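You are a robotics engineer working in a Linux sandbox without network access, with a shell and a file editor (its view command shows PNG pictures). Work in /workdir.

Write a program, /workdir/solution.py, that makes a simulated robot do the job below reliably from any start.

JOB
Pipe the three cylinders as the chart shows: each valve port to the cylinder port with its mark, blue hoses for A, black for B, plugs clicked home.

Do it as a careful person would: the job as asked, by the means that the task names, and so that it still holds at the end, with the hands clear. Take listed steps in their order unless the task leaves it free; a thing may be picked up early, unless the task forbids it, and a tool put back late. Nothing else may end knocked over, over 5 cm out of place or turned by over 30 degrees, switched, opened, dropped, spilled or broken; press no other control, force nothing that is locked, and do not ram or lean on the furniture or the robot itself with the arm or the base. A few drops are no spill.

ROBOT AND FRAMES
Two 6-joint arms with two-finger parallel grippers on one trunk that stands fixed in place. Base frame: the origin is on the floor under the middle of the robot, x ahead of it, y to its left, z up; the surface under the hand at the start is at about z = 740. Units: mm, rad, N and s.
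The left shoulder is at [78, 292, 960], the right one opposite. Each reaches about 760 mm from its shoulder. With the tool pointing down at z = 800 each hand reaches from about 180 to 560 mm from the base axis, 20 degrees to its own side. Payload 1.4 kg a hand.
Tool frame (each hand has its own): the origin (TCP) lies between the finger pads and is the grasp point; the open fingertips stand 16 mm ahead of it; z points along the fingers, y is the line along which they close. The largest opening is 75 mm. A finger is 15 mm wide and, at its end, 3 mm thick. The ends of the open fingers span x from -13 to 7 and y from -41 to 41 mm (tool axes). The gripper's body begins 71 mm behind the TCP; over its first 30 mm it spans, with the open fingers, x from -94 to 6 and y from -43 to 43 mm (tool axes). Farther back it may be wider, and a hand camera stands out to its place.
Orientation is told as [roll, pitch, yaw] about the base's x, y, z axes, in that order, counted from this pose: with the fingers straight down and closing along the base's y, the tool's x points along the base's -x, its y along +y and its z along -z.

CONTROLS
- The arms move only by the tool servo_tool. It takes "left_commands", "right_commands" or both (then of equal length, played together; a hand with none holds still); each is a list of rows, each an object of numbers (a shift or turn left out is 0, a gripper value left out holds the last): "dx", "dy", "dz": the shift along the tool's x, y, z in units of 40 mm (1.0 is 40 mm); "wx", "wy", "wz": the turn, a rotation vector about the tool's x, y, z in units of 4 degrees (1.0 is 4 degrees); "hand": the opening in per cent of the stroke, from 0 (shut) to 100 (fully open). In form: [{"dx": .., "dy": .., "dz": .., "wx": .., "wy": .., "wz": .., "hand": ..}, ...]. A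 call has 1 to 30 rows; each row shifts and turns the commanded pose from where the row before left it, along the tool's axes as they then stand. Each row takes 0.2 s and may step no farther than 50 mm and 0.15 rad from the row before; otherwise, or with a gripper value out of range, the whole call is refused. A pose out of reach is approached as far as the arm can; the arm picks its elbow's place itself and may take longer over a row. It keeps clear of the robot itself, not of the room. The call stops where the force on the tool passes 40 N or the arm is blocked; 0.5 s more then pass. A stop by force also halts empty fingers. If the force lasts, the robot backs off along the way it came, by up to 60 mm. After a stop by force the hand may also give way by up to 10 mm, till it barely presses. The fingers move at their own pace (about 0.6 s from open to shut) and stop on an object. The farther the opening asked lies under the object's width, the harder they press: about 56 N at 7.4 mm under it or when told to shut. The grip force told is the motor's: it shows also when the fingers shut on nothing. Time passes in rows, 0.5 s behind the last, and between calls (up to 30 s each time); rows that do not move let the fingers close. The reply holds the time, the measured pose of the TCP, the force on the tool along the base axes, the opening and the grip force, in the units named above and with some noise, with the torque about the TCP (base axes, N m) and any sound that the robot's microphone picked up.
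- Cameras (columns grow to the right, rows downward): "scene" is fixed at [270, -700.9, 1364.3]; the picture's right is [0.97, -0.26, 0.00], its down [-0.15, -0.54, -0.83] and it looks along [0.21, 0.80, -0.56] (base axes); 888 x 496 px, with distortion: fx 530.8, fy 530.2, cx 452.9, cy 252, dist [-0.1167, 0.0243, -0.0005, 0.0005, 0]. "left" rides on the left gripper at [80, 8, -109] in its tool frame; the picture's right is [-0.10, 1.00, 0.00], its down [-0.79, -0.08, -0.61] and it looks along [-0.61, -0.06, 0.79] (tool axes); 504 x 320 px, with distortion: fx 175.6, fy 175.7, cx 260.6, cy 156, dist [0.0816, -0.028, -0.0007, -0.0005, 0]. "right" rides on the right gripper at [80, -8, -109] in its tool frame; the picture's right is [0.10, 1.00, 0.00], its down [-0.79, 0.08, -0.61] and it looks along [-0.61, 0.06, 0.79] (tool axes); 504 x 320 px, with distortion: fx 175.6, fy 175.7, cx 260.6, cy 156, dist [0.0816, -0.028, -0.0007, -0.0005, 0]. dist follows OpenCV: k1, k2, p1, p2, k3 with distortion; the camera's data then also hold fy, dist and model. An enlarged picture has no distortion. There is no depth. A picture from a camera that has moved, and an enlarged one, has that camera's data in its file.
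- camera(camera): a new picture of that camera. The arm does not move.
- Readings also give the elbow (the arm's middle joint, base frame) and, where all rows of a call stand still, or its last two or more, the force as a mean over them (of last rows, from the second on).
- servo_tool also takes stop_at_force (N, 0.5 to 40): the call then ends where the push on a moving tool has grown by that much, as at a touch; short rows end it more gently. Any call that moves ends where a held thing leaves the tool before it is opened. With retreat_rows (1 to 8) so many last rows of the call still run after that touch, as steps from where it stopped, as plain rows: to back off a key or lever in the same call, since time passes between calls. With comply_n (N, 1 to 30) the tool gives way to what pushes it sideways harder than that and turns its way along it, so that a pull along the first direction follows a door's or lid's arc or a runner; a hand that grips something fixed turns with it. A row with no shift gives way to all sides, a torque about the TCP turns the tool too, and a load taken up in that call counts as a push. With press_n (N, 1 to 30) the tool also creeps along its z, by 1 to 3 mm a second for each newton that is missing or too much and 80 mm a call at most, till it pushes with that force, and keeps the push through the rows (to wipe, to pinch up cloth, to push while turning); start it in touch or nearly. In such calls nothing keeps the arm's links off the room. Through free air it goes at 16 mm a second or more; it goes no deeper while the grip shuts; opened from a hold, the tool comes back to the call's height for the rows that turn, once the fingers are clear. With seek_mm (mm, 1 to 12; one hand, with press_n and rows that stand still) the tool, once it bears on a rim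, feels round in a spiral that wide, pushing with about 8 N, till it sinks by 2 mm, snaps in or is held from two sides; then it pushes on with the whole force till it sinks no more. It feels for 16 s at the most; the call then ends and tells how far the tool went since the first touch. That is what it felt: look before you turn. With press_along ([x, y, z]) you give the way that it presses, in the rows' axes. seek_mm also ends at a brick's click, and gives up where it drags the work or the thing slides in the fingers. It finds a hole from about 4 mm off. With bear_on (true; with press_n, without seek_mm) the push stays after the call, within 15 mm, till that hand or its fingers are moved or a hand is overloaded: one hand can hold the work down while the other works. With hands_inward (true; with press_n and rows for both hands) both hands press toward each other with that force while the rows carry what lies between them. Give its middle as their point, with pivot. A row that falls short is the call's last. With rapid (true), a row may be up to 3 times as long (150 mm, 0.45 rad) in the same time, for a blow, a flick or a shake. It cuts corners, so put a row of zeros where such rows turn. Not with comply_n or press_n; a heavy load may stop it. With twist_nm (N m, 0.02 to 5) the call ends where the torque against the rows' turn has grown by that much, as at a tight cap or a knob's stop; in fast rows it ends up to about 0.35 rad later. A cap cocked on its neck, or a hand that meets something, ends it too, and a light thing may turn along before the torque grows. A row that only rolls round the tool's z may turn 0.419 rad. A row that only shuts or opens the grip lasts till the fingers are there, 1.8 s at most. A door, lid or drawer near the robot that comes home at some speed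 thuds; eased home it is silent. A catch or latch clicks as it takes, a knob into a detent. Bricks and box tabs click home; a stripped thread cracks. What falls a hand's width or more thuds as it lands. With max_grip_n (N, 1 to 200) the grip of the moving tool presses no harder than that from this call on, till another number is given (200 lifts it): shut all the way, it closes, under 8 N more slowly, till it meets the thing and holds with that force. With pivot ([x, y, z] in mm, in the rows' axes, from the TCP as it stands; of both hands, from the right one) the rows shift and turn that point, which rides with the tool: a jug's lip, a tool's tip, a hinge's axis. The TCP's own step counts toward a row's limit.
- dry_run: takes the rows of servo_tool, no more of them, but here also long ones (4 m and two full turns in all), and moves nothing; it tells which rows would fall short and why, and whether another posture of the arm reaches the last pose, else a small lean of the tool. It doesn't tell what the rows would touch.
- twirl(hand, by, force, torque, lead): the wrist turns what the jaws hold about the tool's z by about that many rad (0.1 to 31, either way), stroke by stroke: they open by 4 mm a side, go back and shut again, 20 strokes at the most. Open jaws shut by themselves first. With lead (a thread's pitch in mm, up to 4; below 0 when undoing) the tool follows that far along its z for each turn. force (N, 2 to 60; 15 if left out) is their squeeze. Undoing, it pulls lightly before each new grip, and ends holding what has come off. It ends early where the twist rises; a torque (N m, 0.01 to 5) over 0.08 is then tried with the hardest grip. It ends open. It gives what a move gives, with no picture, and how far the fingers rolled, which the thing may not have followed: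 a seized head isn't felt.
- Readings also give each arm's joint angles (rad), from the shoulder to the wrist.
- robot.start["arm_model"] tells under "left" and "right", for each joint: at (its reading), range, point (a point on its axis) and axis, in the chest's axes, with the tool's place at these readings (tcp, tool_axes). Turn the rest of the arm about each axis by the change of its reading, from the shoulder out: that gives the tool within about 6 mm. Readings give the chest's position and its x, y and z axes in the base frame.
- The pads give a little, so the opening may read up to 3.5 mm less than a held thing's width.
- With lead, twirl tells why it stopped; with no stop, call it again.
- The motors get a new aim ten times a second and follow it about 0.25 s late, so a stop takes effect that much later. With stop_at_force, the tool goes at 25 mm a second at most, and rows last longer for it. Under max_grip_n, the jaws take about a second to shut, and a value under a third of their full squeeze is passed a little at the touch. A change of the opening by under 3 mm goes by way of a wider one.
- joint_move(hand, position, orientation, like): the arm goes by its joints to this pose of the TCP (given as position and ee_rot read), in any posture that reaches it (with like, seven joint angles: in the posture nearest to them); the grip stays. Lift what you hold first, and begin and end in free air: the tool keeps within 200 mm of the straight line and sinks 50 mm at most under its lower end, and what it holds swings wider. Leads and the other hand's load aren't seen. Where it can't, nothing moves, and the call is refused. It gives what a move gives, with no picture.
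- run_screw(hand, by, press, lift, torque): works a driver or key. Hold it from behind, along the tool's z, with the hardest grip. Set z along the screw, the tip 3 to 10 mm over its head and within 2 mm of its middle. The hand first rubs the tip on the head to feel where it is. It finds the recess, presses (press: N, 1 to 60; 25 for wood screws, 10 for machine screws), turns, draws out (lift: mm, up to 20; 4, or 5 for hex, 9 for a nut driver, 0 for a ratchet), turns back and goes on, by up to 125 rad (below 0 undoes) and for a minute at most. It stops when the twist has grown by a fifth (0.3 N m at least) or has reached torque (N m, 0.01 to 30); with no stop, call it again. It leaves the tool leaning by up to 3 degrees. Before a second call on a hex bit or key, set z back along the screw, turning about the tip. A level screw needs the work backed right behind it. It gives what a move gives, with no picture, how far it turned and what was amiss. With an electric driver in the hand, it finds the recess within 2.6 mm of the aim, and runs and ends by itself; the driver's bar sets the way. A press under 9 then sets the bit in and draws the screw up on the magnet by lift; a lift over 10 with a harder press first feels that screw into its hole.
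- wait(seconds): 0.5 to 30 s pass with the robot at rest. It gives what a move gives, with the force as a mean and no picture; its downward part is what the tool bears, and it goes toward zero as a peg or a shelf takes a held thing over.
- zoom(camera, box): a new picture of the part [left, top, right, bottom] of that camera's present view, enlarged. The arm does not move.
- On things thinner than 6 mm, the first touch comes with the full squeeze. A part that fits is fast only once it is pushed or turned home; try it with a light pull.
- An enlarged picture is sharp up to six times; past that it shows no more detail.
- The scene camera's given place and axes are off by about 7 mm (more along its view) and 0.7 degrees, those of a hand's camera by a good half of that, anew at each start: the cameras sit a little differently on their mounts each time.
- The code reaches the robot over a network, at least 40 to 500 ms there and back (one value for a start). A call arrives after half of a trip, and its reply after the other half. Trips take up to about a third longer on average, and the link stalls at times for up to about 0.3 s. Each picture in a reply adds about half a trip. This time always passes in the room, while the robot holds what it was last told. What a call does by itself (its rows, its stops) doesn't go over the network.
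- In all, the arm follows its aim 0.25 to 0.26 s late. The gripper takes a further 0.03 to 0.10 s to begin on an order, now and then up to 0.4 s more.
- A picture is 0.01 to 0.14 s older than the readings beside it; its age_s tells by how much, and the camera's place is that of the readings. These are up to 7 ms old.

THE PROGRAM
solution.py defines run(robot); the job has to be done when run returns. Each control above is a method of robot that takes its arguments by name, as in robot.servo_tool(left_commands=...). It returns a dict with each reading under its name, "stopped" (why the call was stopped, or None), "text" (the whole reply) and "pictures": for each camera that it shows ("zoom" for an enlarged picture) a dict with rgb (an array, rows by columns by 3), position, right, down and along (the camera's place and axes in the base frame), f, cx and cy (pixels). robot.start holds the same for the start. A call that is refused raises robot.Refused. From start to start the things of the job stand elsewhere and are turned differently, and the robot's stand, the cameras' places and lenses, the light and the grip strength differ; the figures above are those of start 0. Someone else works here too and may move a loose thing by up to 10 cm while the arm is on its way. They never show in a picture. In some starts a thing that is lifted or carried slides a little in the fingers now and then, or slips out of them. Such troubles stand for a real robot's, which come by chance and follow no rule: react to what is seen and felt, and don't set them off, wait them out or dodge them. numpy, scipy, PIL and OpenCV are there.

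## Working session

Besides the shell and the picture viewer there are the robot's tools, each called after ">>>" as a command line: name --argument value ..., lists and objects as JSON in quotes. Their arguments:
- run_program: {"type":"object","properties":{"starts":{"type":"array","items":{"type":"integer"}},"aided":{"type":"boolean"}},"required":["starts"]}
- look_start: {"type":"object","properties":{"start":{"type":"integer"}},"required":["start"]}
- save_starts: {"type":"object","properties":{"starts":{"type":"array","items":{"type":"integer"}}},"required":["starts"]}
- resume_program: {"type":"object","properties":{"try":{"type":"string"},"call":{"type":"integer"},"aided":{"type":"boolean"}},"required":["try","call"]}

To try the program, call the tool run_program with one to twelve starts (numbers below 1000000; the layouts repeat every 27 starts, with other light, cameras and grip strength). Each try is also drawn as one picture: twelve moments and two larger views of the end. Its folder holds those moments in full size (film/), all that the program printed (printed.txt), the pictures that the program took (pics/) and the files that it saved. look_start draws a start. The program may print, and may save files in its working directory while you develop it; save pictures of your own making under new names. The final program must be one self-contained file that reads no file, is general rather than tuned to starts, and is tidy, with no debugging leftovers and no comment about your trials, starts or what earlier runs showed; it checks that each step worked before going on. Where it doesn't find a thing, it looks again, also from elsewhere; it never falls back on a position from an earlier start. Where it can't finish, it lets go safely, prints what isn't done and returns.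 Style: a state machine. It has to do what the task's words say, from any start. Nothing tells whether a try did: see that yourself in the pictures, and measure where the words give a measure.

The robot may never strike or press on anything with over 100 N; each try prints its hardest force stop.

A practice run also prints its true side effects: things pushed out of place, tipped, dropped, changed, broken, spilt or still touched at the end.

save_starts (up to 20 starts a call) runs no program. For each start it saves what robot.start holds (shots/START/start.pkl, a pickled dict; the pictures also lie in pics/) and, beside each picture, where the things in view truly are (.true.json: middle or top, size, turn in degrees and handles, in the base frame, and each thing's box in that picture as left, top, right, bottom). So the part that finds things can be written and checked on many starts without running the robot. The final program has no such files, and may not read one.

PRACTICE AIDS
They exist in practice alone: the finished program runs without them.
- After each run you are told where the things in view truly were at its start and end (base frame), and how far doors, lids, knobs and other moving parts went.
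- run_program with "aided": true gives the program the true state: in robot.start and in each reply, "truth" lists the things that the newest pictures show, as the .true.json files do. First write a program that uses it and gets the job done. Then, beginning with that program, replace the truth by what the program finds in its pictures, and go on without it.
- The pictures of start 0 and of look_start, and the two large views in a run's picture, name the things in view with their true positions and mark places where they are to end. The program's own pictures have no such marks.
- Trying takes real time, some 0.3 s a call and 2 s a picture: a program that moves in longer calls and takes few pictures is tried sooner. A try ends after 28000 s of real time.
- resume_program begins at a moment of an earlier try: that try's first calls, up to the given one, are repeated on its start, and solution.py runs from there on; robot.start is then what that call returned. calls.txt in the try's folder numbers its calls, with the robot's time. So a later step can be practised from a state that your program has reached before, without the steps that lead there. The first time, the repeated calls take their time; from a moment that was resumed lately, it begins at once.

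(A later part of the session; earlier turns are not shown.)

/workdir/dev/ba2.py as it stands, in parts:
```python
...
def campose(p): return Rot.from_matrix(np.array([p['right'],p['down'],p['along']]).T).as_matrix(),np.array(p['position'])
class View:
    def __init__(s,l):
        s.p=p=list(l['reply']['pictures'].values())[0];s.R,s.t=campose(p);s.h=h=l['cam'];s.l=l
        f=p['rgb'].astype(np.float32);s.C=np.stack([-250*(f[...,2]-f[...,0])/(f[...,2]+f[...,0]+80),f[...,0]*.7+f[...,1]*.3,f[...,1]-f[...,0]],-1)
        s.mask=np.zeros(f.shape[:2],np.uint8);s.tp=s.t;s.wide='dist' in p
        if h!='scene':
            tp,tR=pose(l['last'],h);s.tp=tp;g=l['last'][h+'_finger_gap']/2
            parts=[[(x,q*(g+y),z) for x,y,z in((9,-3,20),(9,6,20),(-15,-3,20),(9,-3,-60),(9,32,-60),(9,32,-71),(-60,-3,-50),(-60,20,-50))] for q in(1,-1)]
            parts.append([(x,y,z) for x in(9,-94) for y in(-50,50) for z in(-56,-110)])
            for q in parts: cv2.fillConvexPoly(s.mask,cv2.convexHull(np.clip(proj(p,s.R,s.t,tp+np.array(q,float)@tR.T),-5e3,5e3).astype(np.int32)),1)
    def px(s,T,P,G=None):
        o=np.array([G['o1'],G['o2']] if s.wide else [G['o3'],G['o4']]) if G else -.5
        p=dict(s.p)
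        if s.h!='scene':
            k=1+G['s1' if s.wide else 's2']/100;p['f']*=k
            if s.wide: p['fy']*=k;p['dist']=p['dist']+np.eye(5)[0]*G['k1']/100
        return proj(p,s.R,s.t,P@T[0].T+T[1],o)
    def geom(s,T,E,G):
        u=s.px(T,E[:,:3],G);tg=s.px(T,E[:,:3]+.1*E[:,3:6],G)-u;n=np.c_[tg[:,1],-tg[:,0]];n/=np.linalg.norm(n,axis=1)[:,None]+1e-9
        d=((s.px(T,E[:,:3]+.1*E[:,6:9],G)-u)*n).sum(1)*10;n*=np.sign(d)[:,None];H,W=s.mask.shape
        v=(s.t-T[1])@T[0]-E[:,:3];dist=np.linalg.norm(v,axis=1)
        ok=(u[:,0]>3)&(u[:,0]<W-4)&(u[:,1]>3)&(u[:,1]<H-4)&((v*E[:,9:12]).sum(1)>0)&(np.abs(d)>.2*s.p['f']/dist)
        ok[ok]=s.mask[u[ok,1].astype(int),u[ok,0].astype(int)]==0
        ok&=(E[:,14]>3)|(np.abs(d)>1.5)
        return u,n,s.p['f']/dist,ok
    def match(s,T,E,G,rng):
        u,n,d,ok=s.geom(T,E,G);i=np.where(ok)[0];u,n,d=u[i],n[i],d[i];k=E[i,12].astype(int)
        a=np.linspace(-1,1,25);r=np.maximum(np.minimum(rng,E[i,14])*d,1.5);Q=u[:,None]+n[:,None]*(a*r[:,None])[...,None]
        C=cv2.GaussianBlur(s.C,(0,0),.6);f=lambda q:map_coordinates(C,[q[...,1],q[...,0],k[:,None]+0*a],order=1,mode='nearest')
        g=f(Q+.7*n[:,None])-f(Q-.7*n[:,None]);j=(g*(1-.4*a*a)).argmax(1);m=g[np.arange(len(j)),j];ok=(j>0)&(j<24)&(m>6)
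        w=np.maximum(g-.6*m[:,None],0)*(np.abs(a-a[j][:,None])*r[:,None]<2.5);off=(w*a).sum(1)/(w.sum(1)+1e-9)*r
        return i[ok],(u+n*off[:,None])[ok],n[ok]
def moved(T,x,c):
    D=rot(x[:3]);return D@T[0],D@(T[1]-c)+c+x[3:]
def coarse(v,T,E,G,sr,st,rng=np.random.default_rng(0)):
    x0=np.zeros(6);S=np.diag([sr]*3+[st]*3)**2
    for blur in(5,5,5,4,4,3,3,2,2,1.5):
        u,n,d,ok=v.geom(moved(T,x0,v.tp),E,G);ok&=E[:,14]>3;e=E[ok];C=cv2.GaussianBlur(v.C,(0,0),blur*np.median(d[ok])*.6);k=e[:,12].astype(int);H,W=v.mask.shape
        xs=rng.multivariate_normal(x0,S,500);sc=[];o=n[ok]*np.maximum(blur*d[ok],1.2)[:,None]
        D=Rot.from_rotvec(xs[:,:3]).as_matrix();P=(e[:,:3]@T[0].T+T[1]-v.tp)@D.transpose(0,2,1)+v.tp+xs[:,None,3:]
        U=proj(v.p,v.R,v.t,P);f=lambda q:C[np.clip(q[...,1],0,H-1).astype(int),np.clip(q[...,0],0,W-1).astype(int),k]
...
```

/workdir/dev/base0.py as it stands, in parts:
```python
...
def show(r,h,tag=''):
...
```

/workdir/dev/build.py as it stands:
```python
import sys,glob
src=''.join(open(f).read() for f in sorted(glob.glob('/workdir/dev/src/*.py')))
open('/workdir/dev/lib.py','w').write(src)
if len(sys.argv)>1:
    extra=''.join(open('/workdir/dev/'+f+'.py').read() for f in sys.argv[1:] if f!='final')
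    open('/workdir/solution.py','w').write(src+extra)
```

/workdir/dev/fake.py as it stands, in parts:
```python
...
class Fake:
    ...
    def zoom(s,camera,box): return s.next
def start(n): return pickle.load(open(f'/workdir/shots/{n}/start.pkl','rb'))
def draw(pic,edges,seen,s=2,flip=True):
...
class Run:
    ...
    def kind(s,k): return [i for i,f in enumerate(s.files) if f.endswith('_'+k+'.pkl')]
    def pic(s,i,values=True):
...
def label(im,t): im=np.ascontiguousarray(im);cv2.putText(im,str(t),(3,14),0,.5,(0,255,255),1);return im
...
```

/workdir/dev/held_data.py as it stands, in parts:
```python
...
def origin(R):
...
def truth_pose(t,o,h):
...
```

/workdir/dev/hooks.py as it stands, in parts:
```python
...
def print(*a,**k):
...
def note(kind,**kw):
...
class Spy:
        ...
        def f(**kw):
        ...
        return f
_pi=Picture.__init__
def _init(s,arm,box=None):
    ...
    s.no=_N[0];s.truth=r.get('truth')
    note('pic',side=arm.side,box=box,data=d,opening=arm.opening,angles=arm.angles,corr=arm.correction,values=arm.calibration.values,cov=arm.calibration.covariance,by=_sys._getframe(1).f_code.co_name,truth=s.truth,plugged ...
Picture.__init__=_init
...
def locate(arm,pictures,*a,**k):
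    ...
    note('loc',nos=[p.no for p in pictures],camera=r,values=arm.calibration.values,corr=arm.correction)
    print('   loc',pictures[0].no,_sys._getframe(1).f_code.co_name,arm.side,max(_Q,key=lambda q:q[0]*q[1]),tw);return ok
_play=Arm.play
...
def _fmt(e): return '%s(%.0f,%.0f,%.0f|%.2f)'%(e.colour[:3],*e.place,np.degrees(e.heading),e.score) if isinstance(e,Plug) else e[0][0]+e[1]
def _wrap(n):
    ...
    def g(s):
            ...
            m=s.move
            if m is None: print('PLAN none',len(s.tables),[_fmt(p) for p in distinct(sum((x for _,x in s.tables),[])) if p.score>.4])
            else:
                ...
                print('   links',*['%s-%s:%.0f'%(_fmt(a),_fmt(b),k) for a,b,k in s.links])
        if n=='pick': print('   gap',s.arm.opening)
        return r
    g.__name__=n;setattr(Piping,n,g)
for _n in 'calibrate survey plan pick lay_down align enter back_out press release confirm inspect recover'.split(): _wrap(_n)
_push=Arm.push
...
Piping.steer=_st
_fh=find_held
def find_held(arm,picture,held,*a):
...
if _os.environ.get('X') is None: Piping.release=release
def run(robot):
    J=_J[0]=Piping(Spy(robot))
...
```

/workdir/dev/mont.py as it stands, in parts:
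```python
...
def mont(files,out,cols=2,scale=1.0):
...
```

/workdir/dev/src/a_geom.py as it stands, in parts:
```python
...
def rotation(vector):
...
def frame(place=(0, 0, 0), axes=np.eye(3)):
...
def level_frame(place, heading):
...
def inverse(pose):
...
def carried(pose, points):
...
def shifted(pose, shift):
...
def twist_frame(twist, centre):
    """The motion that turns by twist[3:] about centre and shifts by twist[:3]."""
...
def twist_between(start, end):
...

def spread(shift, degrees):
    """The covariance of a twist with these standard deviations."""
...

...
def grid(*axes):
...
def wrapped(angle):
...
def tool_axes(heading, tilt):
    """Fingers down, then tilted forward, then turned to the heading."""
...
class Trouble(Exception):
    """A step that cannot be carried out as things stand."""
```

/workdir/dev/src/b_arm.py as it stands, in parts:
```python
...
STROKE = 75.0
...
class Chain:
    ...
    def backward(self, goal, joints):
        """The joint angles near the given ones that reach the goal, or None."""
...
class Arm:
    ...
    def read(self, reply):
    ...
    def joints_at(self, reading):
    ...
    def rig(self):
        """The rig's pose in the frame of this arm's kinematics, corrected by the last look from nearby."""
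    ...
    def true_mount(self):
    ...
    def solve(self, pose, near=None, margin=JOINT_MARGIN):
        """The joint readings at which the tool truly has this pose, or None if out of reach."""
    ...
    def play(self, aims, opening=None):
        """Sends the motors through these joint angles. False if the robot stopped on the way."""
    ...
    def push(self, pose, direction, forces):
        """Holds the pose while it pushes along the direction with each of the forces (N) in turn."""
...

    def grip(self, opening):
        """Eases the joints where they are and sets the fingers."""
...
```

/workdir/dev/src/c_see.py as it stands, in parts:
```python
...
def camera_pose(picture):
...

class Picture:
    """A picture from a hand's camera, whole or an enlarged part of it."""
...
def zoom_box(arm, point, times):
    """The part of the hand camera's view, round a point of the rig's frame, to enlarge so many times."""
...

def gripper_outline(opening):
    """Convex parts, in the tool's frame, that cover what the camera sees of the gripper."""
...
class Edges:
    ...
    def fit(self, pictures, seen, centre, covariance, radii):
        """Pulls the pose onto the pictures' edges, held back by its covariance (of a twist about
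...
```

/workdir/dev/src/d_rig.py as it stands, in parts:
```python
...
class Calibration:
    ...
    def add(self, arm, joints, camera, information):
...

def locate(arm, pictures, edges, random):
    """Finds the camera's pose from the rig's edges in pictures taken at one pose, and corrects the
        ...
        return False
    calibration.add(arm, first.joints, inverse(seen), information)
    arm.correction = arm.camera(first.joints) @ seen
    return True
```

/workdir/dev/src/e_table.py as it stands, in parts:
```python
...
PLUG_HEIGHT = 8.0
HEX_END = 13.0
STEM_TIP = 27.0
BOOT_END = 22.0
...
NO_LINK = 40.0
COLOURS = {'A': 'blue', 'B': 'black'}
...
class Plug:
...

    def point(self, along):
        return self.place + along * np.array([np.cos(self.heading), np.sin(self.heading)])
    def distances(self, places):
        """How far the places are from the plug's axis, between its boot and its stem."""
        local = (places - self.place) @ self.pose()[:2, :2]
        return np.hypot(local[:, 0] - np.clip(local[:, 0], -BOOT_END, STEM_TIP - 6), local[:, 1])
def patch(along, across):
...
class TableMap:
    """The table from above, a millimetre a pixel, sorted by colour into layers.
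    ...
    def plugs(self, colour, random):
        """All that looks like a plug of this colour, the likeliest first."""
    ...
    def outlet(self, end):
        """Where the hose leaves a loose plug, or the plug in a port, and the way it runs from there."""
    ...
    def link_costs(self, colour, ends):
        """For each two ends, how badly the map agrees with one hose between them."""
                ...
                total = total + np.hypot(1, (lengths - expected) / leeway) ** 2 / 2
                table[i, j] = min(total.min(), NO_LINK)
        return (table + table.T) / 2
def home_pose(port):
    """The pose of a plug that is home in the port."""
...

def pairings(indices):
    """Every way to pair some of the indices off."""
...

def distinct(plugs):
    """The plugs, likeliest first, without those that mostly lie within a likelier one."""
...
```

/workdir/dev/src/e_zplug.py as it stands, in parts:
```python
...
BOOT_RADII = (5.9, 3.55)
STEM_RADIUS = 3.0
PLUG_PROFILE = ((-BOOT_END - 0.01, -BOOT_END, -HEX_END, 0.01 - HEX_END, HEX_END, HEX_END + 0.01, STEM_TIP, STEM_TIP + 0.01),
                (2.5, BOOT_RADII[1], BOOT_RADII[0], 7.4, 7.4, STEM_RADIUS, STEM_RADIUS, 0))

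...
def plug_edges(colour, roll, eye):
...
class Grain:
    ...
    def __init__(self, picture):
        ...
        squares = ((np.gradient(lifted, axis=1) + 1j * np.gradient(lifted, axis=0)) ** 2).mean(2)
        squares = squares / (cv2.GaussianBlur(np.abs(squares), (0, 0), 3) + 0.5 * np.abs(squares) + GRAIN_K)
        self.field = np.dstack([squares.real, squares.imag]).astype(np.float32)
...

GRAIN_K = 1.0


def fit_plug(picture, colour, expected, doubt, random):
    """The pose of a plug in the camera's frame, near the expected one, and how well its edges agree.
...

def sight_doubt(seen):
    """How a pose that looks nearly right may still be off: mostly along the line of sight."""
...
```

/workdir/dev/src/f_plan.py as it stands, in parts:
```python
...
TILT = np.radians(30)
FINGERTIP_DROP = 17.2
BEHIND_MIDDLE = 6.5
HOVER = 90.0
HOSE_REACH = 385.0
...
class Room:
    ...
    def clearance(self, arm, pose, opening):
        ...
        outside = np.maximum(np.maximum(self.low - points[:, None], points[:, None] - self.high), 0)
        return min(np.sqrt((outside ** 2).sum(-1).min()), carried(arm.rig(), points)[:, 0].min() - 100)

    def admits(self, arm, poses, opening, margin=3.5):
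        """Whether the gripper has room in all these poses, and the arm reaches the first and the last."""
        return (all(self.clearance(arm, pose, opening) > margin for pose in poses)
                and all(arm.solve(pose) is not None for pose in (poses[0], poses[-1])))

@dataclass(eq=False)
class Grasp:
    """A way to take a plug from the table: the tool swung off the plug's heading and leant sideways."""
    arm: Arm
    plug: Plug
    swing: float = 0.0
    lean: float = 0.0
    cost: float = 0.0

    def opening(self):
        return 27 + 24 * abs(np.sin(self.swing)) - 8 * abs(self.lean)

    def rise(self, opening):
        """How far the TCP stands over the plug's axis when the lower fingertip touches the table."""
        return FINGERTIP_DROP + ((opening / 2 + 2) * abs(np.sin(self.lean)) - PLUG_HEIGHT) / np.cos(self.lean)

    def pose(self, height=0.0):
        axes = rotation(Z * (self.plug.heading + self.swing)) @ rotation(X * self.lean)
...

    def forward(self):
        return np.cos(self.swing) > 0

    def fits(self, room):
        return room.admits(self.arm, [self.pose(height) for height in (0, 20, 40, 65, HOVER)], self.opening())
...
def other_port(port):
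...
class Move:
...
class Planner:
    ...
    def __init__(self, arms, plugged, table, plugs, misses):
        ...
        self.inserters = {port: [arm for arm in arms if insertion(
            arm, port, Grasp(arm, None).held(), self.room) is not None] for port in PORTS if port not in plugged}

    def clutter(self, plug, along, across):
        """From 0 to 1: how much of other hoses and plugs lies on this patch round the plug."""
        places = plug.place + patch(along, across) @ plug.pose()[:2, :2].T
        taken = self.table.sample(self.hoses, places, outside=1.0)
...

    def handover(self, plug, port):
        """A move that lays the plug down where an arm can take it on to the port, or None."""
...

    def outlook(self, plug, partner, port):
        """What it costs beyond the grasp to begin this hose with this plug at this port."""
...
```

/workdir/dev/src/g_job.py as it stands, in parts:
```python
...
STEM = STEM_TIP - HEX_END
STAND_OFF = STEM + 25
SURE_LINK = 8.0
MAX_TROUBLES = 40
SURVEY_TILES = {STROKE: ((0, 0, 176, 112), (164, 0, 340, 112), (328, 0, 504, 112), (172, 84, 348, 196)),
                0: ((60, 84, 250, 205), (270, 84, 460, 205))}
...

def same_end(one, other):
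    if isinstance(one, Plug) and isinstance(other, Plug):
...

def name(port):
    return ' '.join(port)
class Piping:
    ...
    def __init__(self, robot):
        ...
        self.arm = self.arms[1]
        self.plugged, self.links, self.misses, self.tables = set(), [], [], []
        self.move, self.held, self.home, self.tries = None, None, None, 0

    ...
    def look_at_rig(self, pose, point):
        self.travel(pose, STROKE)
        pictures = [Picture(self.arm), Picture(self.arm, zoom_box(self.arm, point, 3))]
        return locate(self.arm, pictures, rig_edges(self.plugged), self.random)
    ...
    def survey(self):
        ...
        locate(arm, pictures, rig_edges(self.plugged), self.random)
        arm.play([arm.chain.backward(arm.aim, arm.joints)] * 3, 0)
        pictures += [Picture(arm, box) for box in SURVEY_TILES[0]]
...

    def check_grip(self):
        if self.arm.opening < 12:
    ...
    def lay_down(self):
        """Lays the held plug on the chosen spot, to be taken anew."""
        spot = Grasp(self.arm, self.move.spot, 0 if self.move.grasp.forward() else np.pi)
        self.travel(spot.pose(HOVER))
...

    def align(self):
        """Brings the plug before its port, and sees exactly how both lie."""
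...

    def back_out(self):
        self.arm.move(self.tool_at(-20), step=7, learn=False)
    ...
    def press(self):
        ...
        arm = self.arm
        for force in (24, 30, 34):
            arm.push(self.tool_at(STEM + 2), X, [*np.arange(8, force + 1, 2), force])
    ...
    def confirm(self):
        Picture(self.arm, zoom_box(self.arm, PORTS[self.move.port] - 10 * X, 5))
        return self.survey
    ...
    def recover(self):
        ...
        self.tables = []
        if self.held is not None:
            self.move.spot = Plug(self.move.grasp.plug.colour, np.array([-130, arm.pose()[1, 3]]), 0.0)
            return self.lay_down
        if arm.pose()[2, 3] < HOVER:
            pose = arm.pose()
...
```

```bash
cd /workdir/dev; cp -r src src_bak2; python3 - <<'E'
import re
def sub(f,a,b,n=1):
    s=open('src/'+f).read();assert a in s,(f,a);open('src/'+f,'w').write(s.replace(a,b,n))
def cut(f,a,b,new):
    s=open('src/'+f).read();i=s.index(a);j=s.index(b,i) if b else len(s);open('src/'+f,'w').write(s[:i]+new+s[j:])
cut('c_see.py','class Picture:','def gripper_outline','''class View:
    """How a hand's camera maps points to pixels, and which pixels the gripper hides."""

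    def __init__(self, arm, data=None):
        data = data or arm.robot.start['pictures'][arm.side]
        self.focal = np.array([data['f'], data.get('fy', data['f'])])
        self.middle = np.array([data['cx'], data['cy']]) - 0.5
        self.dist = data.get('dist', np.zeros(5))
        self.hidden = np.zeros(data['rgb'].shape[:2], np.uint8)
        self.size = np.array(self.hidden.shape[::-1])
        for part in gripper_outline(arm.opening):
            self.hide(carried(inverse(arm.true_mount()), part))

    def pixels(self, points):
        """Where points, given in the camera's frame, show."""
        depth = np.maximum(points[..., 2], 1.0)
        x, y = points[..., 0] / depth, points[..., 1] / depth
        k1, k2, p1, p2 = self.dist[:4]
        if not k1:
            return np.stack([x, y], -1) * self.focal + self.middle
        square = np.minimum(x * x + y * y, 3.2)
        gain = 1 + k1 * square + k2 * square * square
        bent = [x * gain + 2 * p1 * x * y + p2 * (square + 2 * x * x),
                y * gain + 2 * p2 * x * y + p1 * (square + 2 * y * y)]
        return np.stack(bent, -1) * self.focal + self.middle

    def hide(self, corners):
        outline = np.clip(self.pixels(corners), -5000, 5000).astype(np.int32)
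        cv2.fillConvexPoly(self.hidden, cv2.convexHull(outline), 1)

    def shows(self, pixels, border=3):
        inside = np.all((pixels >= border) & (pixels <= self.size - 1 - border), -1)
        column, row = np.moveaxis(np.clip(pixels, 0, self.size - 1).astype(int), -1, 0)
        return inside & (self.hidden[row, column] == 0)


class Picture(View):
    """A picture from a hand's camera, whole or an enlarged part of it."""

    def __init__(self, arm, box=None):
        if box is None:
            data = arm.robot.camera(camera=arm.side)['pictures'][arm.side]
        else:
            data = arm.robot.zoom(camera=arm.side, box=[int(v) for v in box])['pictures']['zoom']
        super().__init__(arm, data)
        self.rgb, self.blurs = np.asarray(data['rgb'], np.float32), {}
        self.joints = arm.joints_at(camera_pose(data) @ inverse(arm.mount))
        red, green, blue = cv2.split(cv2.GaussianBlur(self.rgb, (0, 0), 0.6))
        self.channels = np.dstack([250 * (red - blue) / (red + blue + 80), 0.7 * red + 0.3 * green, green - red])

    def blurred(self, sigma):
        level = round(4 * np.log2(sigma))
        if level not in self.blurs:
            self.blurs[level] = cv2.GaussianBlur(self.channels, (0, 0), 2 ** (level / 4))
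        return self.blurs[level]


def close_up(arm, point, times):
    """A picture of what lies round a point of the rig's frame, enlarged so many times."""
    view = View(arm)
    part = view.size / times
    corner = np.clip(view.pixels(carried(inverse(arm.camera()), point)) - part / 2, 0, view.size - part)
    return Picture(arm, np.r_[corner, corner + part])


''')
cut('e_table.py','@dataclass(eq=False)\nclass Plug','    def point(self','''@dataclass(eq=False)
class Plug:
    """A loose plug: where the middle of its hexagon is, the way its stem points and how far it dips."""
    colour: str
    place: np.ndarray
    heading: float
    score: float = 0.0
    height: float = PLUG_HEIGHT
    dip: float = 0.0

    def pose(self):
        return frame([*self.place, self.height], rotation(Z * self.heading) @ rotation(Y * self.dip))

''')
sub('e_table.py',"local = (places - self.place) @ self.pose()[:2, :2]","local = (places - self.place) @ rotation(Z * self.heading)[:2, :2]")
cut('e_table.py','def pairings','def distinct','''def pairings(indices, single):
    """Every way to pair the indices off that leaves at most so many single."""
    if len(indices) < 2:
        return [[]] if len(indices) <= single else []
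    first, rest = indices[0], indices[1:]
    return (pairings(rest, single - 1) if single else []) + [
        [(first, other)] + pairs for other in rest for pairs in pairings([k for k in rest if k != other], single)]


def best_pairs(costs, unseen):
    """The likeliest pairing of the ends in sight, each pair with how much worse the best one without it is."""
    options = sorted((sum(costs[pair] - 0.9 * NO_LINK for pair in pairs), pairs)
                     for pairs in pairings(list(range(len(costs))), unseen))
    least, best = options[0]
    return [(*pair, next((cost - least for cost, pairs in options if pair not in pairs), NO_LINK)) for pair in best]


def likeness(one, other):
    """From 0 to 1: how nearly two ends lie alike."""
    if isinstance(one, Plug) and isinstance(other, Plug):
        apart = np.hypot(np.linalg.norm(one.place - other.place), 25 * wrapped(one.heading - other.heading))
        return (one.colour == other.colour) / (1 + (apart / 25) ** 2)
    return float(one == other)


''')
sub('e_table.py',"table[i, j] = min(total.min(), NO_LINK)","too_far = np.linalg.norm((self.outlet(end) - self.outlet(other))[:2]) > expected + 2 * leeway\n                table[i, j] = min(total.min(), NO_LINK) + NO_LINK * too_far")
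sub('e_zplug.py',"+ GRAIN_K)","+ 1)");sub('e_zplug.py',"GRAIN_K = 1.0\n\n\n","")
cut('e_zplug.py','def fit_plug','def sight_doubt','''def fit_plug(picture, camera, colour, expected, doubt, random):
    """A plug's pose near the expected one, and how well its edges agree with the picture.
    The doubt is that of a twist about the middle of the hexagon's rear face."""
    grain, expected, centre, starts, fits = Grain(picture), inverse(camera) @ expected, -HEX_END * X, [], []
    for roll in np.arange(5) * np.pi / 15:
        edges = plug_edges(colour, roll, inverse(expected)[:3, 3])
        twists = random.multivariate_normal(np.zeros(6), doubt, 5000)
        for twist in twists[np.argsort(-grain.scores(edges, expected, centre, twists, 0.5))[:6]]:
            seen = expected @ twist_frame(twist, centre)
            for blur in (0.4, 0.3, 0.2):
                trials = random.multivariate_normal(np.zeros(6), blur ** 2 * sight_doubt(seen), 250)
                scores = grain.scores(edges, seen, centre, trials, blur)
                seen = seen @ twist_frame(trials[np.argsort(-scores)[:3]].mean(0), centre)
            starts.append((scores.max(), roll, seen))
    for _, roll, seen in sorted(starts, key=lambda start: -start[0])[:8]:
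        edges = plug_edges(colour, roll, inverse(seen)[:3, 3])
        seen = edges.fit([picture], seen, centre, doubt + spread(0, [6, 0, 0]), (0.7, 0.5, 0.4, 0.3))[0]
        fits.append((camera @ seen, grain.scores(edges, seen, centre, np.zeros((1, 6)), 0.1)[0]))
    return max(fits, key=lambda fit: fit[1])


def examine(arm, plug, random):
    """The loose plug as a close-up shows it, or None if there is no plug."""
    picture = close_up(arm, carried(plug.pose(), 2 * X), 6)
    camera = arm.camera(picture.joints)
    pose, agreement = fit_plug(picture, camera, plug.colour, plug.pose(), spread([3.5, 3.5, 1.5], [3, 6, 4]), random)
    if agreement < PLUG_AGREEMENT:
        return None
    place, eye, dip = pose[:3, 3], camera[:3, 3], -np.arcsin(pose[2, 0])
    height = max(place[2], PLUG_HEIGHT + HEX_END * max(abs(dip) - 0.03, 0))
    place = place + (eye - place) * (height - place[2]) / (eye[2] - place[2])
    return Plug(plug.colour, place[:2], np.arctan2(pose[1, 0], pose[0, 0]), plug.score, height, dip)


''')
sub('e_zplug.py',"STEM_RADIUS = 3.0\n","STEM_RADIUS = 3.0\nPLUG_AGREEMENT = 0.3\n")
sub('f_plan.py',"BEHIND_MIDDLE = 6.5","BEHIND_MIDDLE = 8.0")
sub('f_plan.py','''        return min(np.sqrt((outside ** 2).sum(-1).min()), carried(arm.rig(), points)[:, 0].min() - 100)
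''','''        return np.sqrt((outside ** 2).sum(-1).min())

    @staticmethod
    def clear_of_foot(arm, pose):
        points = carried(arm.rig() @ pose, [(0, 0, -110), (80, 0, -109)])
        return np.all((points[:, 0] + np.minimum(np.abs(points[:, 1]), 300) / 15 > (241, 203)) | (points[:, 2] > 895))
''')
sub('f_plan.py',"return (all(self.clearance(arm, pose, opening) > margin for pose in poses)","return (all(self.clear_of_foot(arm, pose) and self.clearance(arm, pose, opening) > margin for pose in poses)")
cut('f_plan.py',"    def pose(self, height=0.0):","    def forward(self)",'''    def dip(self):
        """As much of the plug's dip as the tool follows."""
        return np.clip(self.plug.dip * np.cos(self.swing), -0.24, 0.16)

    def pose(self, height=0.0):
        axes = rotation(Z * (self.plug.heading + self.swing)) @ rotation(X * self.lean)
        dipped = axes @ rotation(Y * self.dip())
        place = self.plug.pose()[:3, 3] + dipped @ [-BEHIND_MIDDLE, 0, self.rise(self.opening())] + height * axes[:, 2]
        return frame(place, dipped @ tool_axes(0, TILT))

    def held(self):
        """The plug's pose in the tool's frame, once the fingers have lined it up."""
        plug = level_frame((BEHIND_MIDDLE, 0, -self.rise(16)), 0 if self.forward() else np.pi)
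        return frame(axes=tool_axes(0, TILT).T @ rotation(-Y * self.dip())) @ plug @ frame(axes=rotation(Y * self.plug.dip))

''')
sub('f_plan.py',"arm, port, Grasp(arm, None).held(), self.room)","arm, port, Grasp(arm, Plug('', np.zeros(2), 0)).held(), self.room)")
sub('f_plan.py',"patch(along, across) @ plug.pose()[:2, :2].T","patch(along, across) @ rotation(Z * plug.heading)[:2, :2].T")
cut('f_plan.py',"    def handover(self","    def outlook",'''    def spots(self, plug, port):
        """Clear spots, the best first, from which an arm could take the plug straight to the port."""
        anchor = home_pose(other_port(port))[:2, 3] if other_port(port) in self.plugged else None
        options = []
        for x, y in grid((-110, -135, -160, -185), np.arange(-300, 301, 30)):
            place = np.array([x, y], float)
            if np.linalg.norm(place - plug.place) > 30 and (anchor is None or np.linalg.norm(place - anchor) < HOSE_REACH):
                for heading in np.radians([0, -35, 35, -70, 70, -100, 100]):
                    spot = Plug(plug.colour, place, heading)
                    detour = np.linalg.norm(place - plug.place) + abs(y - PORTS[port][1])
                    options.append((12 * self.clutter(spot, np.arange(-25, 31, 4), np.arange(-22, 23, 4))
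                                    + detour / 100 + abs(heading), spot))
        return (spot for _, spot in sorted(options, key=lambda option: option[0])[:300]
                if any(Grasp(arm, spot).fits(self.room) for arm in self.inserters[port]))

    def handover(self, plug, port, grasps=None):
        """A move that lays the plug down where an arm can take it on to the port, or None."""
        grasps = grasps or [self.grasp(plug, arm, backward) for backward in (False, True) for arm in self.arms]
        grasps = sorted(filter(None, grasps), key=lambda grasp: grasp.cost + 5 * (not grasp.forward()))
        for spot in self.spots(plug, port) if grasps else ():
            for grasp in grasps:
                if grasp.at(spot).fits(self.room):
                    return Move(grasp, port, spot, 10 + grasp.cost)
        return None

''')
sub('f_plan.py',"    def fits(self, room):",'''    def at(self, spot):
        """The same hold on the plug, lying on that spot."""
        return Grasp(self.arm, spot, 0 if self.forward() else np.pi)

    def fits(self, room):''')
g='g_job.py'
cut(g,"def same_end","def name","")
sub(g,"SURE_LINK = 8.0\n","SURE_LINK = 8.0\nSURE_PLUG = 0.8\n")
sub(g,"self.plugged, self.links, self.misses, self.tables = set(), [], [], []\n        self.move, self.held, self.home, self.tries = None, None, None, 0",
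 "self.plugged, self.plugs, self.links, self.misses, self.tables = set(), [], [], [], []\n        self.planner, self.move, self.held, self.home, self.tries = None, None, None, None, 0")
sub(g,"[Picture(self.arm), Picture(self.arm, zoom_box(self.arm, point, 3))]","[Picture(self.arm), close_up(self.arm, point, 3)]")
cut(g,"        arm.play([arm.chain.backward(arm.aim","    def check_grip",'''        arm.set_fingers(0)
        pictures += [Picture(arm, box) for box in SURVEY_TILES[0]]
        if not self.tables:
            self.plugs = []
        self.tables.append(
            TableMap([(picture, arm.camera(picture.joints)) for picture in pictures[::-1]], (-330, -560), (20, 560)))
        return self.count

    def unseen(self, colour):
        """How many loose plugs of this colour have not been found."""
        return (sum(COLOURS[port[1][1]] == colour for port in PORTS if port not in self.plugged)
                - sum(plug.colour == colour for plug in self.plugs))

    def count(self):
        """Finds the loose plugs on the newest map; takes a closer look at what only may be one."""
        arm, table = self.arm, self.tables[-1]
        for plug in sorted(table.plugs('blue', self.random) + table.plugs('black', self.random),
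                           key=lambda plug: -plug.score)[:22]:
            if self.unseen(plug.colour) > 0 and plug.score > 0.35 and stands_apart(plug, self.plugs):
                if plug.score < SURE_PLUG:
                    view, spine = View(arm), carried(inverse(arm.camera()) @ plug.pose(), np.outer((-22, 0, 27), X))
                    if not view.shows(view.pixels(spine), 0).all():
                        arm.set_fingers(STROKE * (arm.opening < STROKE / 2))
                    plug = examine(arm, plug, self.random)
                if plug is not None and stands_apart(plug, self.plugs):
                    self.plugs.append(plug)
        return self.plan

    def plan(self):
        """Works out which ends belong together and chooses the next move."""
        links = []
        for colour in COLOURS.values():
            ends = [plug for plug in self.plugs if plug.colour == colour] + [
                port for port in self.plugged if COLOURS[port[1][1]] == colour and other_port(port) not in self.plugged]
            if len(ends) > 1:
                costs = np.min([table.link_costs(colour, ends) for table in self.tables], axis=0)
                for one, other, margin in self.links:
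                    known = np.outer([likeness(one, end) for end in ends], [likeness(other, end) for end in ends])
                    costs = costs - np.maximum(known, known.T) * min(margin, 15)
                links += [(ends[i], ends[j], margin) for i, j, margin in best_pairs(costs, self.unseen(colour))]
        sure = [(one, other) for one, other, margin in links
                if margin > SURE_LINK or isinstance(one, Plug) and isinstance(other, Plug)]
        self.planner = Planner(self.arms, self.plugged, self.tables[0], self.plugs, self.misses)
        self.move = self.planner.choose(sure)
        if self.move is None:
            return self.survey
        self.links, self.tables = links, []
        return self.pick

    def pick(self):
        """Looks at the plug from close by, takes it and lifts it."""
        grasp = self.move.grasp
        arm = grasp.arm
        self.misses.append(grasp)
        self.switch_to(arm)
        self.travel(grasp.pose(HOVER), grasp.opening())
        locate(arm, [Picture(arm)], rig_edges(self.plugged), self.random)
        grasp = replace(grasp, plug=examine(arm, grasp.plug, self.random))
        if grasp.plug is None:
            raise Trouble('the plug is not where it was seen')
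        self.steer(grasp.pose(22), np.zeros(3), 1.2, step=20)
        arm.move(grasp.pose(-1), step=9, learn=False)
        arm.play([arm.solve(grasp.pose(-2.5), arm.joints, 0.0) + arm.droop] * 4, 0)
        if not 13 < arm.opening < 18.2:
            raise Trouble(f'the fingers shut to {arm.opening:.0f} mm, not on the plug alone')
        self.held, self.tries = grasp.held(), 0
        arm.move(self.anchored(grasp.pose(HOVER)), step=20)
        self.check_grip()
        return self.align if self.move.spot is None else self.lay_down

''')
sub(g,"spot = Grasp(self.arm, self.move.spot, 0 if self.move.grasp.forward() else np.pi)","spot = self.move.grasp.at(self.move.spot)")
cut(g,"    def align(self)","    def back_out",'''    def sight(self):
        """Sees how the held plug sits in the fingers, and where the hand is before the rig."""
        arm = self.arm
        self.check_grip()
        close = close_up(arm, carried(arm.pose() @ self.held, 5 * X), 5.5)
        hidden, close.hidden = close.hidden, np.zeros_like(close.hidden)
        for doubt in (spread([4.5, 0.8, 3], [3, 8, 2]), spread([6, 1, 4], [3, 15, 3])):
            held, agreement = fit_plug(close, arm.true_mount(), self.move.grasp.plug.colour, self.held, doubt, self.random)
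            if agreement > PLUG_AGREEMENT:
                break
        else:
            raise Trouble('the plug is not made out in the fingers')
        self.held, close.hidden = held @ frame(axes=rotation(X * np.arctan2(held[1, 2], -held[1, 1] * -1) * -1)), hidden
        pictures = [Picture(arm), close_up(arm, PORTS[self.move.port], 2.2), close]
        for picture in pictures:
            picture.hide(carried(inverse(arm.true_mount()) @ self.held, grid((-45, 16), (-10, 10), (-10, 10))))
        return locate(arm, pictures, rig_edges(self.plugged), self.random)

    def aim(self):
        """Chooses how the held plug is to lie in its port."""
        self.home = insertion(self.arm, self.move.port, self.held, Room(self.plugged))
        if self.home is None:
            raise Trouble(f'the plug sits too badly in the fingers for {name(self.move.port)}')

    def tool_at(self, depth):
        """The tool's pose with the stem so deep in the port."""
        return self.home @ frame(X * (depth - STEM)) @ inverse(self.held)

    def tip(self):
        """Where the stem's tip is, from the mouth of the port."""
        return carried(self.arm.pose() @ self.held, X * STEM_TIP) - PORTS[self.move.port]

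    def align(self):
        """Brings the plug before its port, and sees exactly how both lie."""
        self.aim()
        if self.tries == 0:
            self.travel(self.anchored(shifted(self.tool_at(-STAND_OFF), [-35, 0, 35])))
        self.arm.move(self.tool_at(-STAND_OFF), step=15)
        if not self.sight():
            return self.back_out
        self.aim()
        return self.enter

    def enter(self):
        """Slides the stem into the bore, and looks whether it is in or has met the rim."""
        arm = self.arm
        self.home, arm.sounds = shifted(self.home, [0, *AIM_OFFSETS[self.tries]]), ''
        self.steer(self.tool_at(-5), carried(self.held, X * STEM_TIP), 0.7, step=7)
        arm.move(self.tool_at(9), step=3.5, learn=False)
        arm.push(self.tool_at(12), X, (2, 4, 6, 6))
        correction = arm.correction
        inside = self.sight() and self.tip()[0] > 3 and np.linalg.norm(self.tip()[1:]) < 4
        arm.correction = correction
        return self.press if inside or 'snap' in arm.sounds else self.back_out

''')
sub(g,"held @ frame(axes=rotation(X * np.arctan2(held[1, 2], -held[1, 1] * -1) * -1)), hidden","unrolled(held, self.held), hidden")
sub(g,"STAND_OFF = STEM + 25","STAND_OFF = 25.0")
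sub(g,"for force in (24, 30, 34):","for force in (24, 28):")
sub(g,"Picture(self.arm, zoom_box(self.arm, PORTS[self.move.port] - 10 * X, 5))","close_up(self.arm, PORTS[self.move.port] - 10 * X, 5)")
cut(g,"        if self.held is not None:\n            self.move.spot","        if arm.pose()[2, 3] < HOVER",'''        if self.held is not None and arm.opening > 12:
            grasp = self.move.grasp
            move = self.planner.handover(grasp.plug, self.move.port, [grasp])
            self.move.spot = grasp.plug if move is None else move.spot
            if arm.pose()[0, 3] > -70:
                arm.move(shifted(arm.pose(), [-30, 0, 0]), step=10, learn=False)
            return self.lay_down
        self.held = None
''')
sub('a_geom.py',"def spread(",'''def unrolled(pose, like):
    """The pose, rolled about its x axis until it lies as much like the other as it can."""
    relative = pose[:3, :3].T @ like[:3, :3]
    return pose @ frame(axes=rotation(X * np.arctan2(relative[2, 1], relative[1, 1])))


def spread(''')
sub('b_arm.py',"    def grip(self",'''    def set_fingers(self, opening):
        self.play([self.chain.backward(self.aim, self.joints)] * 3, opening)

    def grip(self''')
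cut('e_table.py',"def distinct",None,'''def stands_apart(plug, others):
    """Whether the plug does not mostly lie within one of the others."""
    spine = np.array([plug.point(along) for along in np.linspace(-BOOT_END, HEX_END, 8)])
    return all((other.distances(spine) < 10.5).mean() < 0.5 for other in others)


''')
# hooks
s=open('hooks.py').read()
s=s.replace("by=_sys._getframe(1).f_code.co_name,truth=s.truth","by=_who(),truth=s.truth").replace("_pi=Picture.__init__","def _who():\n    f=_sys._getframe(2)\n    while f.f_code.co_name in('close_up','examine','sight','_ex','<listcomp>'): f=f.f_back\n    return f.f_code.co_name\n_pi=Picture.__init__")
s=s.replace("[_fmt(p) for p in distinct(sum((x for _,x in s.tables),[])) if p.score>.4]","[_fmt(p) for p in s.plugs]").replace("'calibrate survey plan","'calibrate survey count plan")
s=s.replace("_sys._getframe(1).f_code.co_name,arm.side,max","_who(),arm.side,max")
i=s.index("_fh=find_held");j=s.index("def run(robot)")
s=s[:i]+'''_fp=fit_plug
def fit_plug(picture,camera,colour,expected,doubt,random):
    r=_fp(picture,camera,colour,expected,doubt,random);w=_who();note('fit',no=picture.no,camera=camera,colour=colour,expected=expected,pose=r[0],score=r[1],by=w)
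    print('   fit',w,picture.no,'%.2f'%r[1],twist_between(np.eye(4),inverse(expected)@r[0])*[1,1,1,57.3,57.3,57.3],_EX[0] if w in('count','pick') else '');return r
_exa=examine;_EX=['']
def _ex(arm,plug,random):
    _EX[0]=_fmt(plug);return _exa(arm,plug,random)
examine=_ex
_si=Piping.sight
def sight(s):
    r=_si(s);print('   tip',s.tip(),r);return r
Piping.sight=sight
'''+s[j:]
s=s.replace("        if n=='pick': print","        if n=='count': print('   count',len(s.plugs),'unseen',s.unseen('blue'),s.unseen('black'))\n        if n=='release': print('HOME',_fmt(s.move.port),'tries',s.tries,'n',len(s.plugged))\n        if n=='pick': print")
open('hooks.py','w').write(s)
E
echo "MAX_TROUBLES=10" > lim.py; python3 build.py hooks lim; python3 -m pyflakes ../solution.py 2>&1 | head; python3 -c "import lib"
```

```text
python3.13: No module named pyflakes
```

```bash
cd /workdir/dev; cat > ed.py <<'E'
def sub(f,a,b,n=1):
    s=open('/workdir/dev/src/'+f).read();assert a in s,(f,a);open('/workdir/dev/src/'+f,'w').write(s.replace(a,b,n))
def cut(f,a,b,new):
    s=open('/workdir/dev/src/'+f).read();i=s.index(a);j=s.index(b,i) if b else len(s);open('/workdir/dev/src/'+f,'w').write(s[:i]+new+s[j:])
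E
python3 - <<'E'
from ed import *
sub('d_rig.py',"def locate(arm, pictures, edges, random):","def locate(arm, pictures, edges, random, learn=True):")
sub('d_rig.py',"    calibration.add(arm, first.joints, inverse(seen), information)\n","    if learn:\n        calibration.add(arm, first.joints, inverse(seen), information)\n")
g='g_job.py'
sub(g,"def sight(self):","def sight(self, learn=True):")
sub(g,"return locate(arm, pictures, rig_edges(self.plugged), self.random)\n\n    def aim","return locate(arm, pictures, rig_edges(self.plugged), self.random, learn)\n\n    def aim")
sub(g,"inside = self.sight() and","inside = self.sight(learn=False) and")
s=open('hooks.py').read().replace("def sight(s):\n    r=_si(s)","def sight(s,**k):\n    r=_si(s,**k)");open('hooks.py','w').write(s)
E
cat > one.py <<'E'

_cf=Piping.confirm
def confirm(s):
    _cf(s);return None
Piping.confirm=confirm
MAX_TROUBLES=2
E
python3 build.py hooks one
```

```text
(no output)
```

>>> run_program --starts '[3]' --aided true

```text
start 3: the program ran to its end; ended at 196 s after 98 calls; force stops 0; side effects: none; picture: runs/022_start3/film.png
truly, at the start (base frame, mm): blue air hose middle [242.0, -48.0, 743.0]; blue hose plug middle [244.0, 181.0, 748.0], turned 0.0 degrees; blue hose plug middle [240.0, -276.0, 748.0], turned 180.0 degrees; black air hose middle [299.0, -5.0, 744.0]; black hose plug middle [332.0, 208.0, 748.0], turned -28.0 degrees; black hose plug middle [378.0, -207.0, 749.0], turned -140.0 degrees; blue air hose middle [320.0, -92.0, 743.0]; blue hose plug middle [335.0, 132.0, 748.0], turned 11.0 degrees; blue hose plug middle [295.0, -316.0, 748.0], turned -174.0 degrees; black air hose middle [396.0, 62.0, 743.0]; black hose plug middle [430.0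, 288.0, 748.0], turned -9.0 degrees; black hose plug middle [361.0, -164.0, 748.0], turned 172.0 degrees; blue air hose middle [426.0, -160.0, 743.0]; blue hose plug middle [443.0, 67.0, 748.0], turned -6.0 degrees; blue hose plug middle [412.0, -389.0, 748.0], turned 176.0 degrees; black air hose middle [425.0, -22.0, 743.0]
truly, at the end (base frame, mm): blue air hose middle [242.0, -48.0, 743.0]; blue hose plug middle [244.0, 181.0, 748.0], turned 0.0 degrees; blue hose plug middle [240.0, -276.0, 748.0], turned 180.0 degrees; black air hose middle [299.0, -5.0, 744.0]; black hose plug middle [332.0, 208.0, 748.0], turned -28.0 degrees; black hose plug middle [378.0, -207.0, 749.0], turned -140.0 degrees; blue air hose middle [320.0, -92.0, 743.0]; blue hose plug middle [335.0, 132.0, 748.0], turned 11.0 degrees; blue hose plug middle [295.0, -316.0, 748.0], turned -174.0 degrees; black air hose middle [396.0, 62.0, 743.0]; black hose plug middle [430.0, 288.0, 748.0], turned -9.0 degrees; black hose plug middle [361.0, -164.0, 748.0], turned 172.0 degrees; blue air hose middle [426.0, -160.0, 743.0]; blue hose plug middle [443.0, 67.0, 748.0], turned -6.0 degrees; blue hose plug middle [412.0, -389.0, 748.0], turned 176.0 degrees; black air hose middle [354.0, 135.0, 759.0]
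1 plugged
```

```bash
cd /workdir/runs; tail -n +12 022_start3/dev.txt | cut -c1-170
```

```text
   fit count 41 0.42 [ 0.1  5.7 -5.3 -2.1  3.2  4. ] bla(-109,-113,-101|0.73)
   fit count 43 0.59 [ 3.5  1.  -5.5 -1.3  8.3  3.1] bla(-89,-157,-52|0.73)
   fit count 45 0.53 [ 0.7 -2.6 -3.1 11.7  0.9 -0.9] bla(-27,256,86|0.71)
   fit count 47 0.36 [  1.3   5.   -3.  -11.7   2.8   1.6] bla(-61,-198,-93|0.63)
   count 12 unseen 0 0
PLAN 12s right bla(-58,-197,-92|0.63) sw 0 ln 0 gc 0.0 -> v1B None c 7
   links blu(-133,181,102|0.95)-blu(-172,-268,-84|0.92):79 blu(-224,231,89|0.94)-blu(-228,-227,-91|0.90):79 blu(-26,116,85|0.88)-blu(-55,-340,-93|0.85):79 bla(-136,260,61
pick call 50 pic 49
   loc 49 pick right (75, 0.71) [-3.7 -0.3  1.9  0.4 -1.3  0.3]
   fit pick 51 0.56 [ 3.7 -0.  -4.3 -0.3 -2.8 -2.2] bla(-58,-197,-92|0.63)
pick: a place is out of the right arm's reach
recover call 53 pic 53
   loc 53 survey right (372, 0.86) [-0.3 -0.4 -0.6 -0.2  0.   0. ]
   fit count 61 0.39 [-2.7 -1.1  1.1 -1.4  6.   3. ] bla(-109,-113,-99|0.76)
   fit count 63 0.55 [ 1.6  0.7 -3.4 -1.1  8.8  3.2] bla(-89,-157,-53|0.73)
   fit count 65 0.55 [  1.3  -3.1  -3.7 -11.2   0.6  -0.1] bla(-27,256,86|0.72)
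   fit count 67 0.42 [-0.9  2.2 -2.3 -6.8  2.   3.9] bla(-62,-198,-95|0.70)
   count 12 unseen 0 0
PLAN 9s left bla(-27,255,86|0.72) sw 0 ln -12 gc 2.1 -> c1B None c 9
   links blu(-134,180,102|0.96)-blu(-171,-267,-84|0.94):109 blu(-226,231,90|0.93)-blu(-226,-227,-90|0.92):109 blu(-26,116,85|0.88)-blu(-56,-338,-95|0.81):109 bla(-137,260
pick call 66 pic 69
   loc 69 pick left (87, 0.72) [ 0.7  3.   0.2 -0.  -0.3  0.2]
   fit pick 71 0.59 [ 1.8 -1.6 -2.9 12.6 -1.6  0.5] bla(-27,255,86|0.72)
   steer 4 [-1.4 -0.4 -0.7]
   gap 15.0
align call 77 pic 73
   fit align 73 0.63 [ 2.7 -1.2 -3.1 -5.2 -0.2 -0.3] 
   loc 75 align left (271, 0.83) [ 2.9 -0.4 -0.6 -0.7 -0.3  0.1]
   tip [-24.3  -2.4  -4.9] True
   steer 3 [-0.3 -0.2 -0.2]
   push 6 [11.6  1.2 -0.8] [-13.2, 1.0, 1.5] 13.8
   fit enter 78 0.65 [-2.2  0.3  0.3  2.2  0.5 -0.5] 
   loc 80 enter left (187, 0.8) [-0.   0.3  0.6 -0.6 -0.1 -0.2]
   tip [8.3 0.7 0. ] True
   ! 91 servo_tool stopped in row 10 (left hand): the arm was blocked; the commanded pose is n []
   extra 91 {'heard': 'snap'}
   push 24 [15.   0.9 -0.6] [-0.9, -0.8, -0.3] 13.8
   push 2 [14.6  1.  -1.6] [-9.8, -0.5, 3.5] 14.0
HOME c1B tries 0 n 1
Not done: no plug is home in valve 1A, valve 1B, valve 2A, valve 2B, valve 3A, valve 3B, cylinder 1A, cylinder 2A, cylinder 2B, cylinder 3A, cylinder 3B
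END calls 98 real 220
```

```bash
cd /workdir/dev; cat > fv.py <<'E'
from held_data import *
# fv.py run:picno ...  -> overlays of recorded plug fits
ims=[]
for arg in sys.argv[1:]:
    n,ks=arg.split(':');R=Run(n);o=origin(R);F={f['no']:f for f in map(R.get,R.kind('fit'))}
    for k in map(int,ks.split(',')):
        f=F[k];p=R.pic(k);seen=inverse(f['camera'])@f['pose'];eye=inverse(seen)[:3,3];G=Grain(p)
        e=max((plug_edges(f['colour'],r,eye) for r in np.arange(15)*np.pi/45),key=lambda e:G.scores(e,seen,np.zeros(3),np.zeros((1,6)),.1)[0])
        P=f['pose'] if f['by'] in('count','pick') else p.arm.pose()@f['pose']
        T=[truth_pose(t,o,np.arctan2(P[1,0],P[0,0])) for t in p.truth or [] if 'plug' in t['name']];T=[t for t in T if np.linalg.norm((t-P)[:3,3])<15]
        print(k,f['by'],'%.2f'%f['score'],P[:3,3],'err',[(inverse(t)@P)[:3,3] for t in T])
        p.rgb=255*(p.rgb/255)**.7;im=draw(p,e,seen,1.5);c=(p.size-p.pixels(carried(seen,2*X)))*1.5;c=np.clip(c,170,np.array(im.shape[1::-1])-170).astype(int)
        ims.append(label(im[c[1]-170:c[1]+170,c[0]-170:c[0]+170],'%d %.2f'%(k,f['score'])))
mont(ims,'/workdir/v/a.png',min(4,len(ims)))
E
python3 fv.py 022_start3:41,43,45,47,51,71,73,78
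```

```text
41 count 0.42 [-102.98 -113.69    2.7 ] err [array([ 1.89,  2.47, -5.3 ])]
43 count 0.59 [ -85.67 -159.53    2.48] err [array([ 7.03,  0.48, -6.02])]
45 count 0.53 [-23.96 256.3    4.94] err []
47 count 0.36 [ -55.62 -199.28    5.01] err []
51 pick 0.56 [ -58.19 -200.72    3.78] err []
71 pick 0.59 [-25.48 256.28   5.09] err []
73 align 0.63 [-66.13 342.84  45.25] err []
78 enter 0.65 [-29.42 345.12  50.46] err []
```

View /workdir/v/a.png

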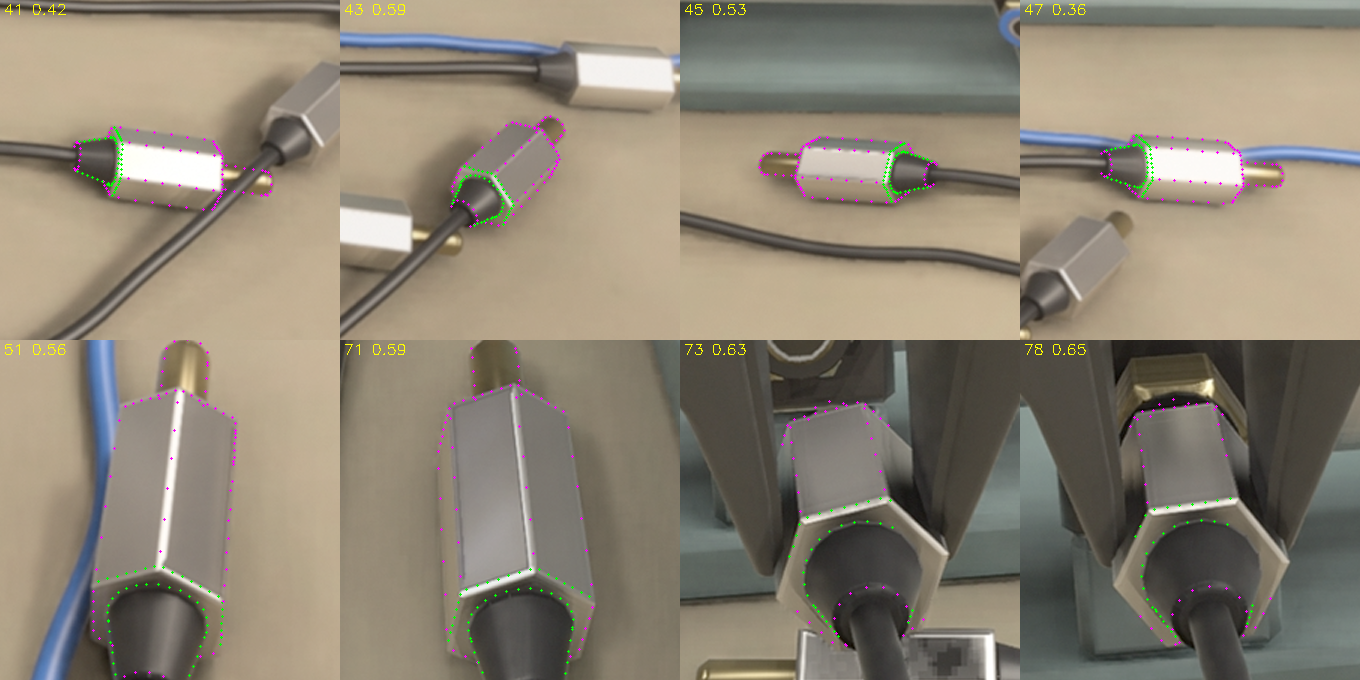

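```bash
cd /workdir/dev; python3 - <<'E'
from ed import *
g='g_job.py'
cut(g,"        grasp = replace(grasp, plug=examine","        self.steer(grasp.pose(22)",'''        plug = examine(arm, grasp.plug, self.random)
        if plug is None:
            raise Trouble('the plug is not where it was seen')
        grasp = next((option for option in (replace(grasp, plug=plug), self.planner.grasp(plug, arm, not grasp.forward()))
                      if option is not None and option.fits(self.planner.room)), None)
        if grasp is None:
            raise Trouble('there is no room to take the plug')
        if grasp.opening() != self.move.grasp.opening():
            arm.move(grasp.pose(HOVER), opening=grasp.opening())
''')
sub(g,"        if grasp.opening() != self.move.grasp.opening():\n","        if (grasp.swing, grasp.lean) != (self.move.grasp.swing, self.move.grasp.lean):\n")
E
cat > lg <<'E'
#!/bin/bash
# short log
grep -v -E "^   (loc|steer|links|push|fit|tip|extra|gap|count 1?[0-9] unseen 0 0)|^(pick|align|recover) call|arm was blocked|^Not done" /workdir/runs/$1/dev.txt | sed -E 's/PLAN [0-9]+s/P/; s/ None c/ c/; s/\|0\.[0-9]+\)/)/g' | cut -c1-${2:-130}
E
python3 build.py hooks lim; free -m
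```

```text
               total        used        free      shared  buff/cache   available
Mem:            3991         287        3642          13         284        3704
Swap:              0           0           0
```

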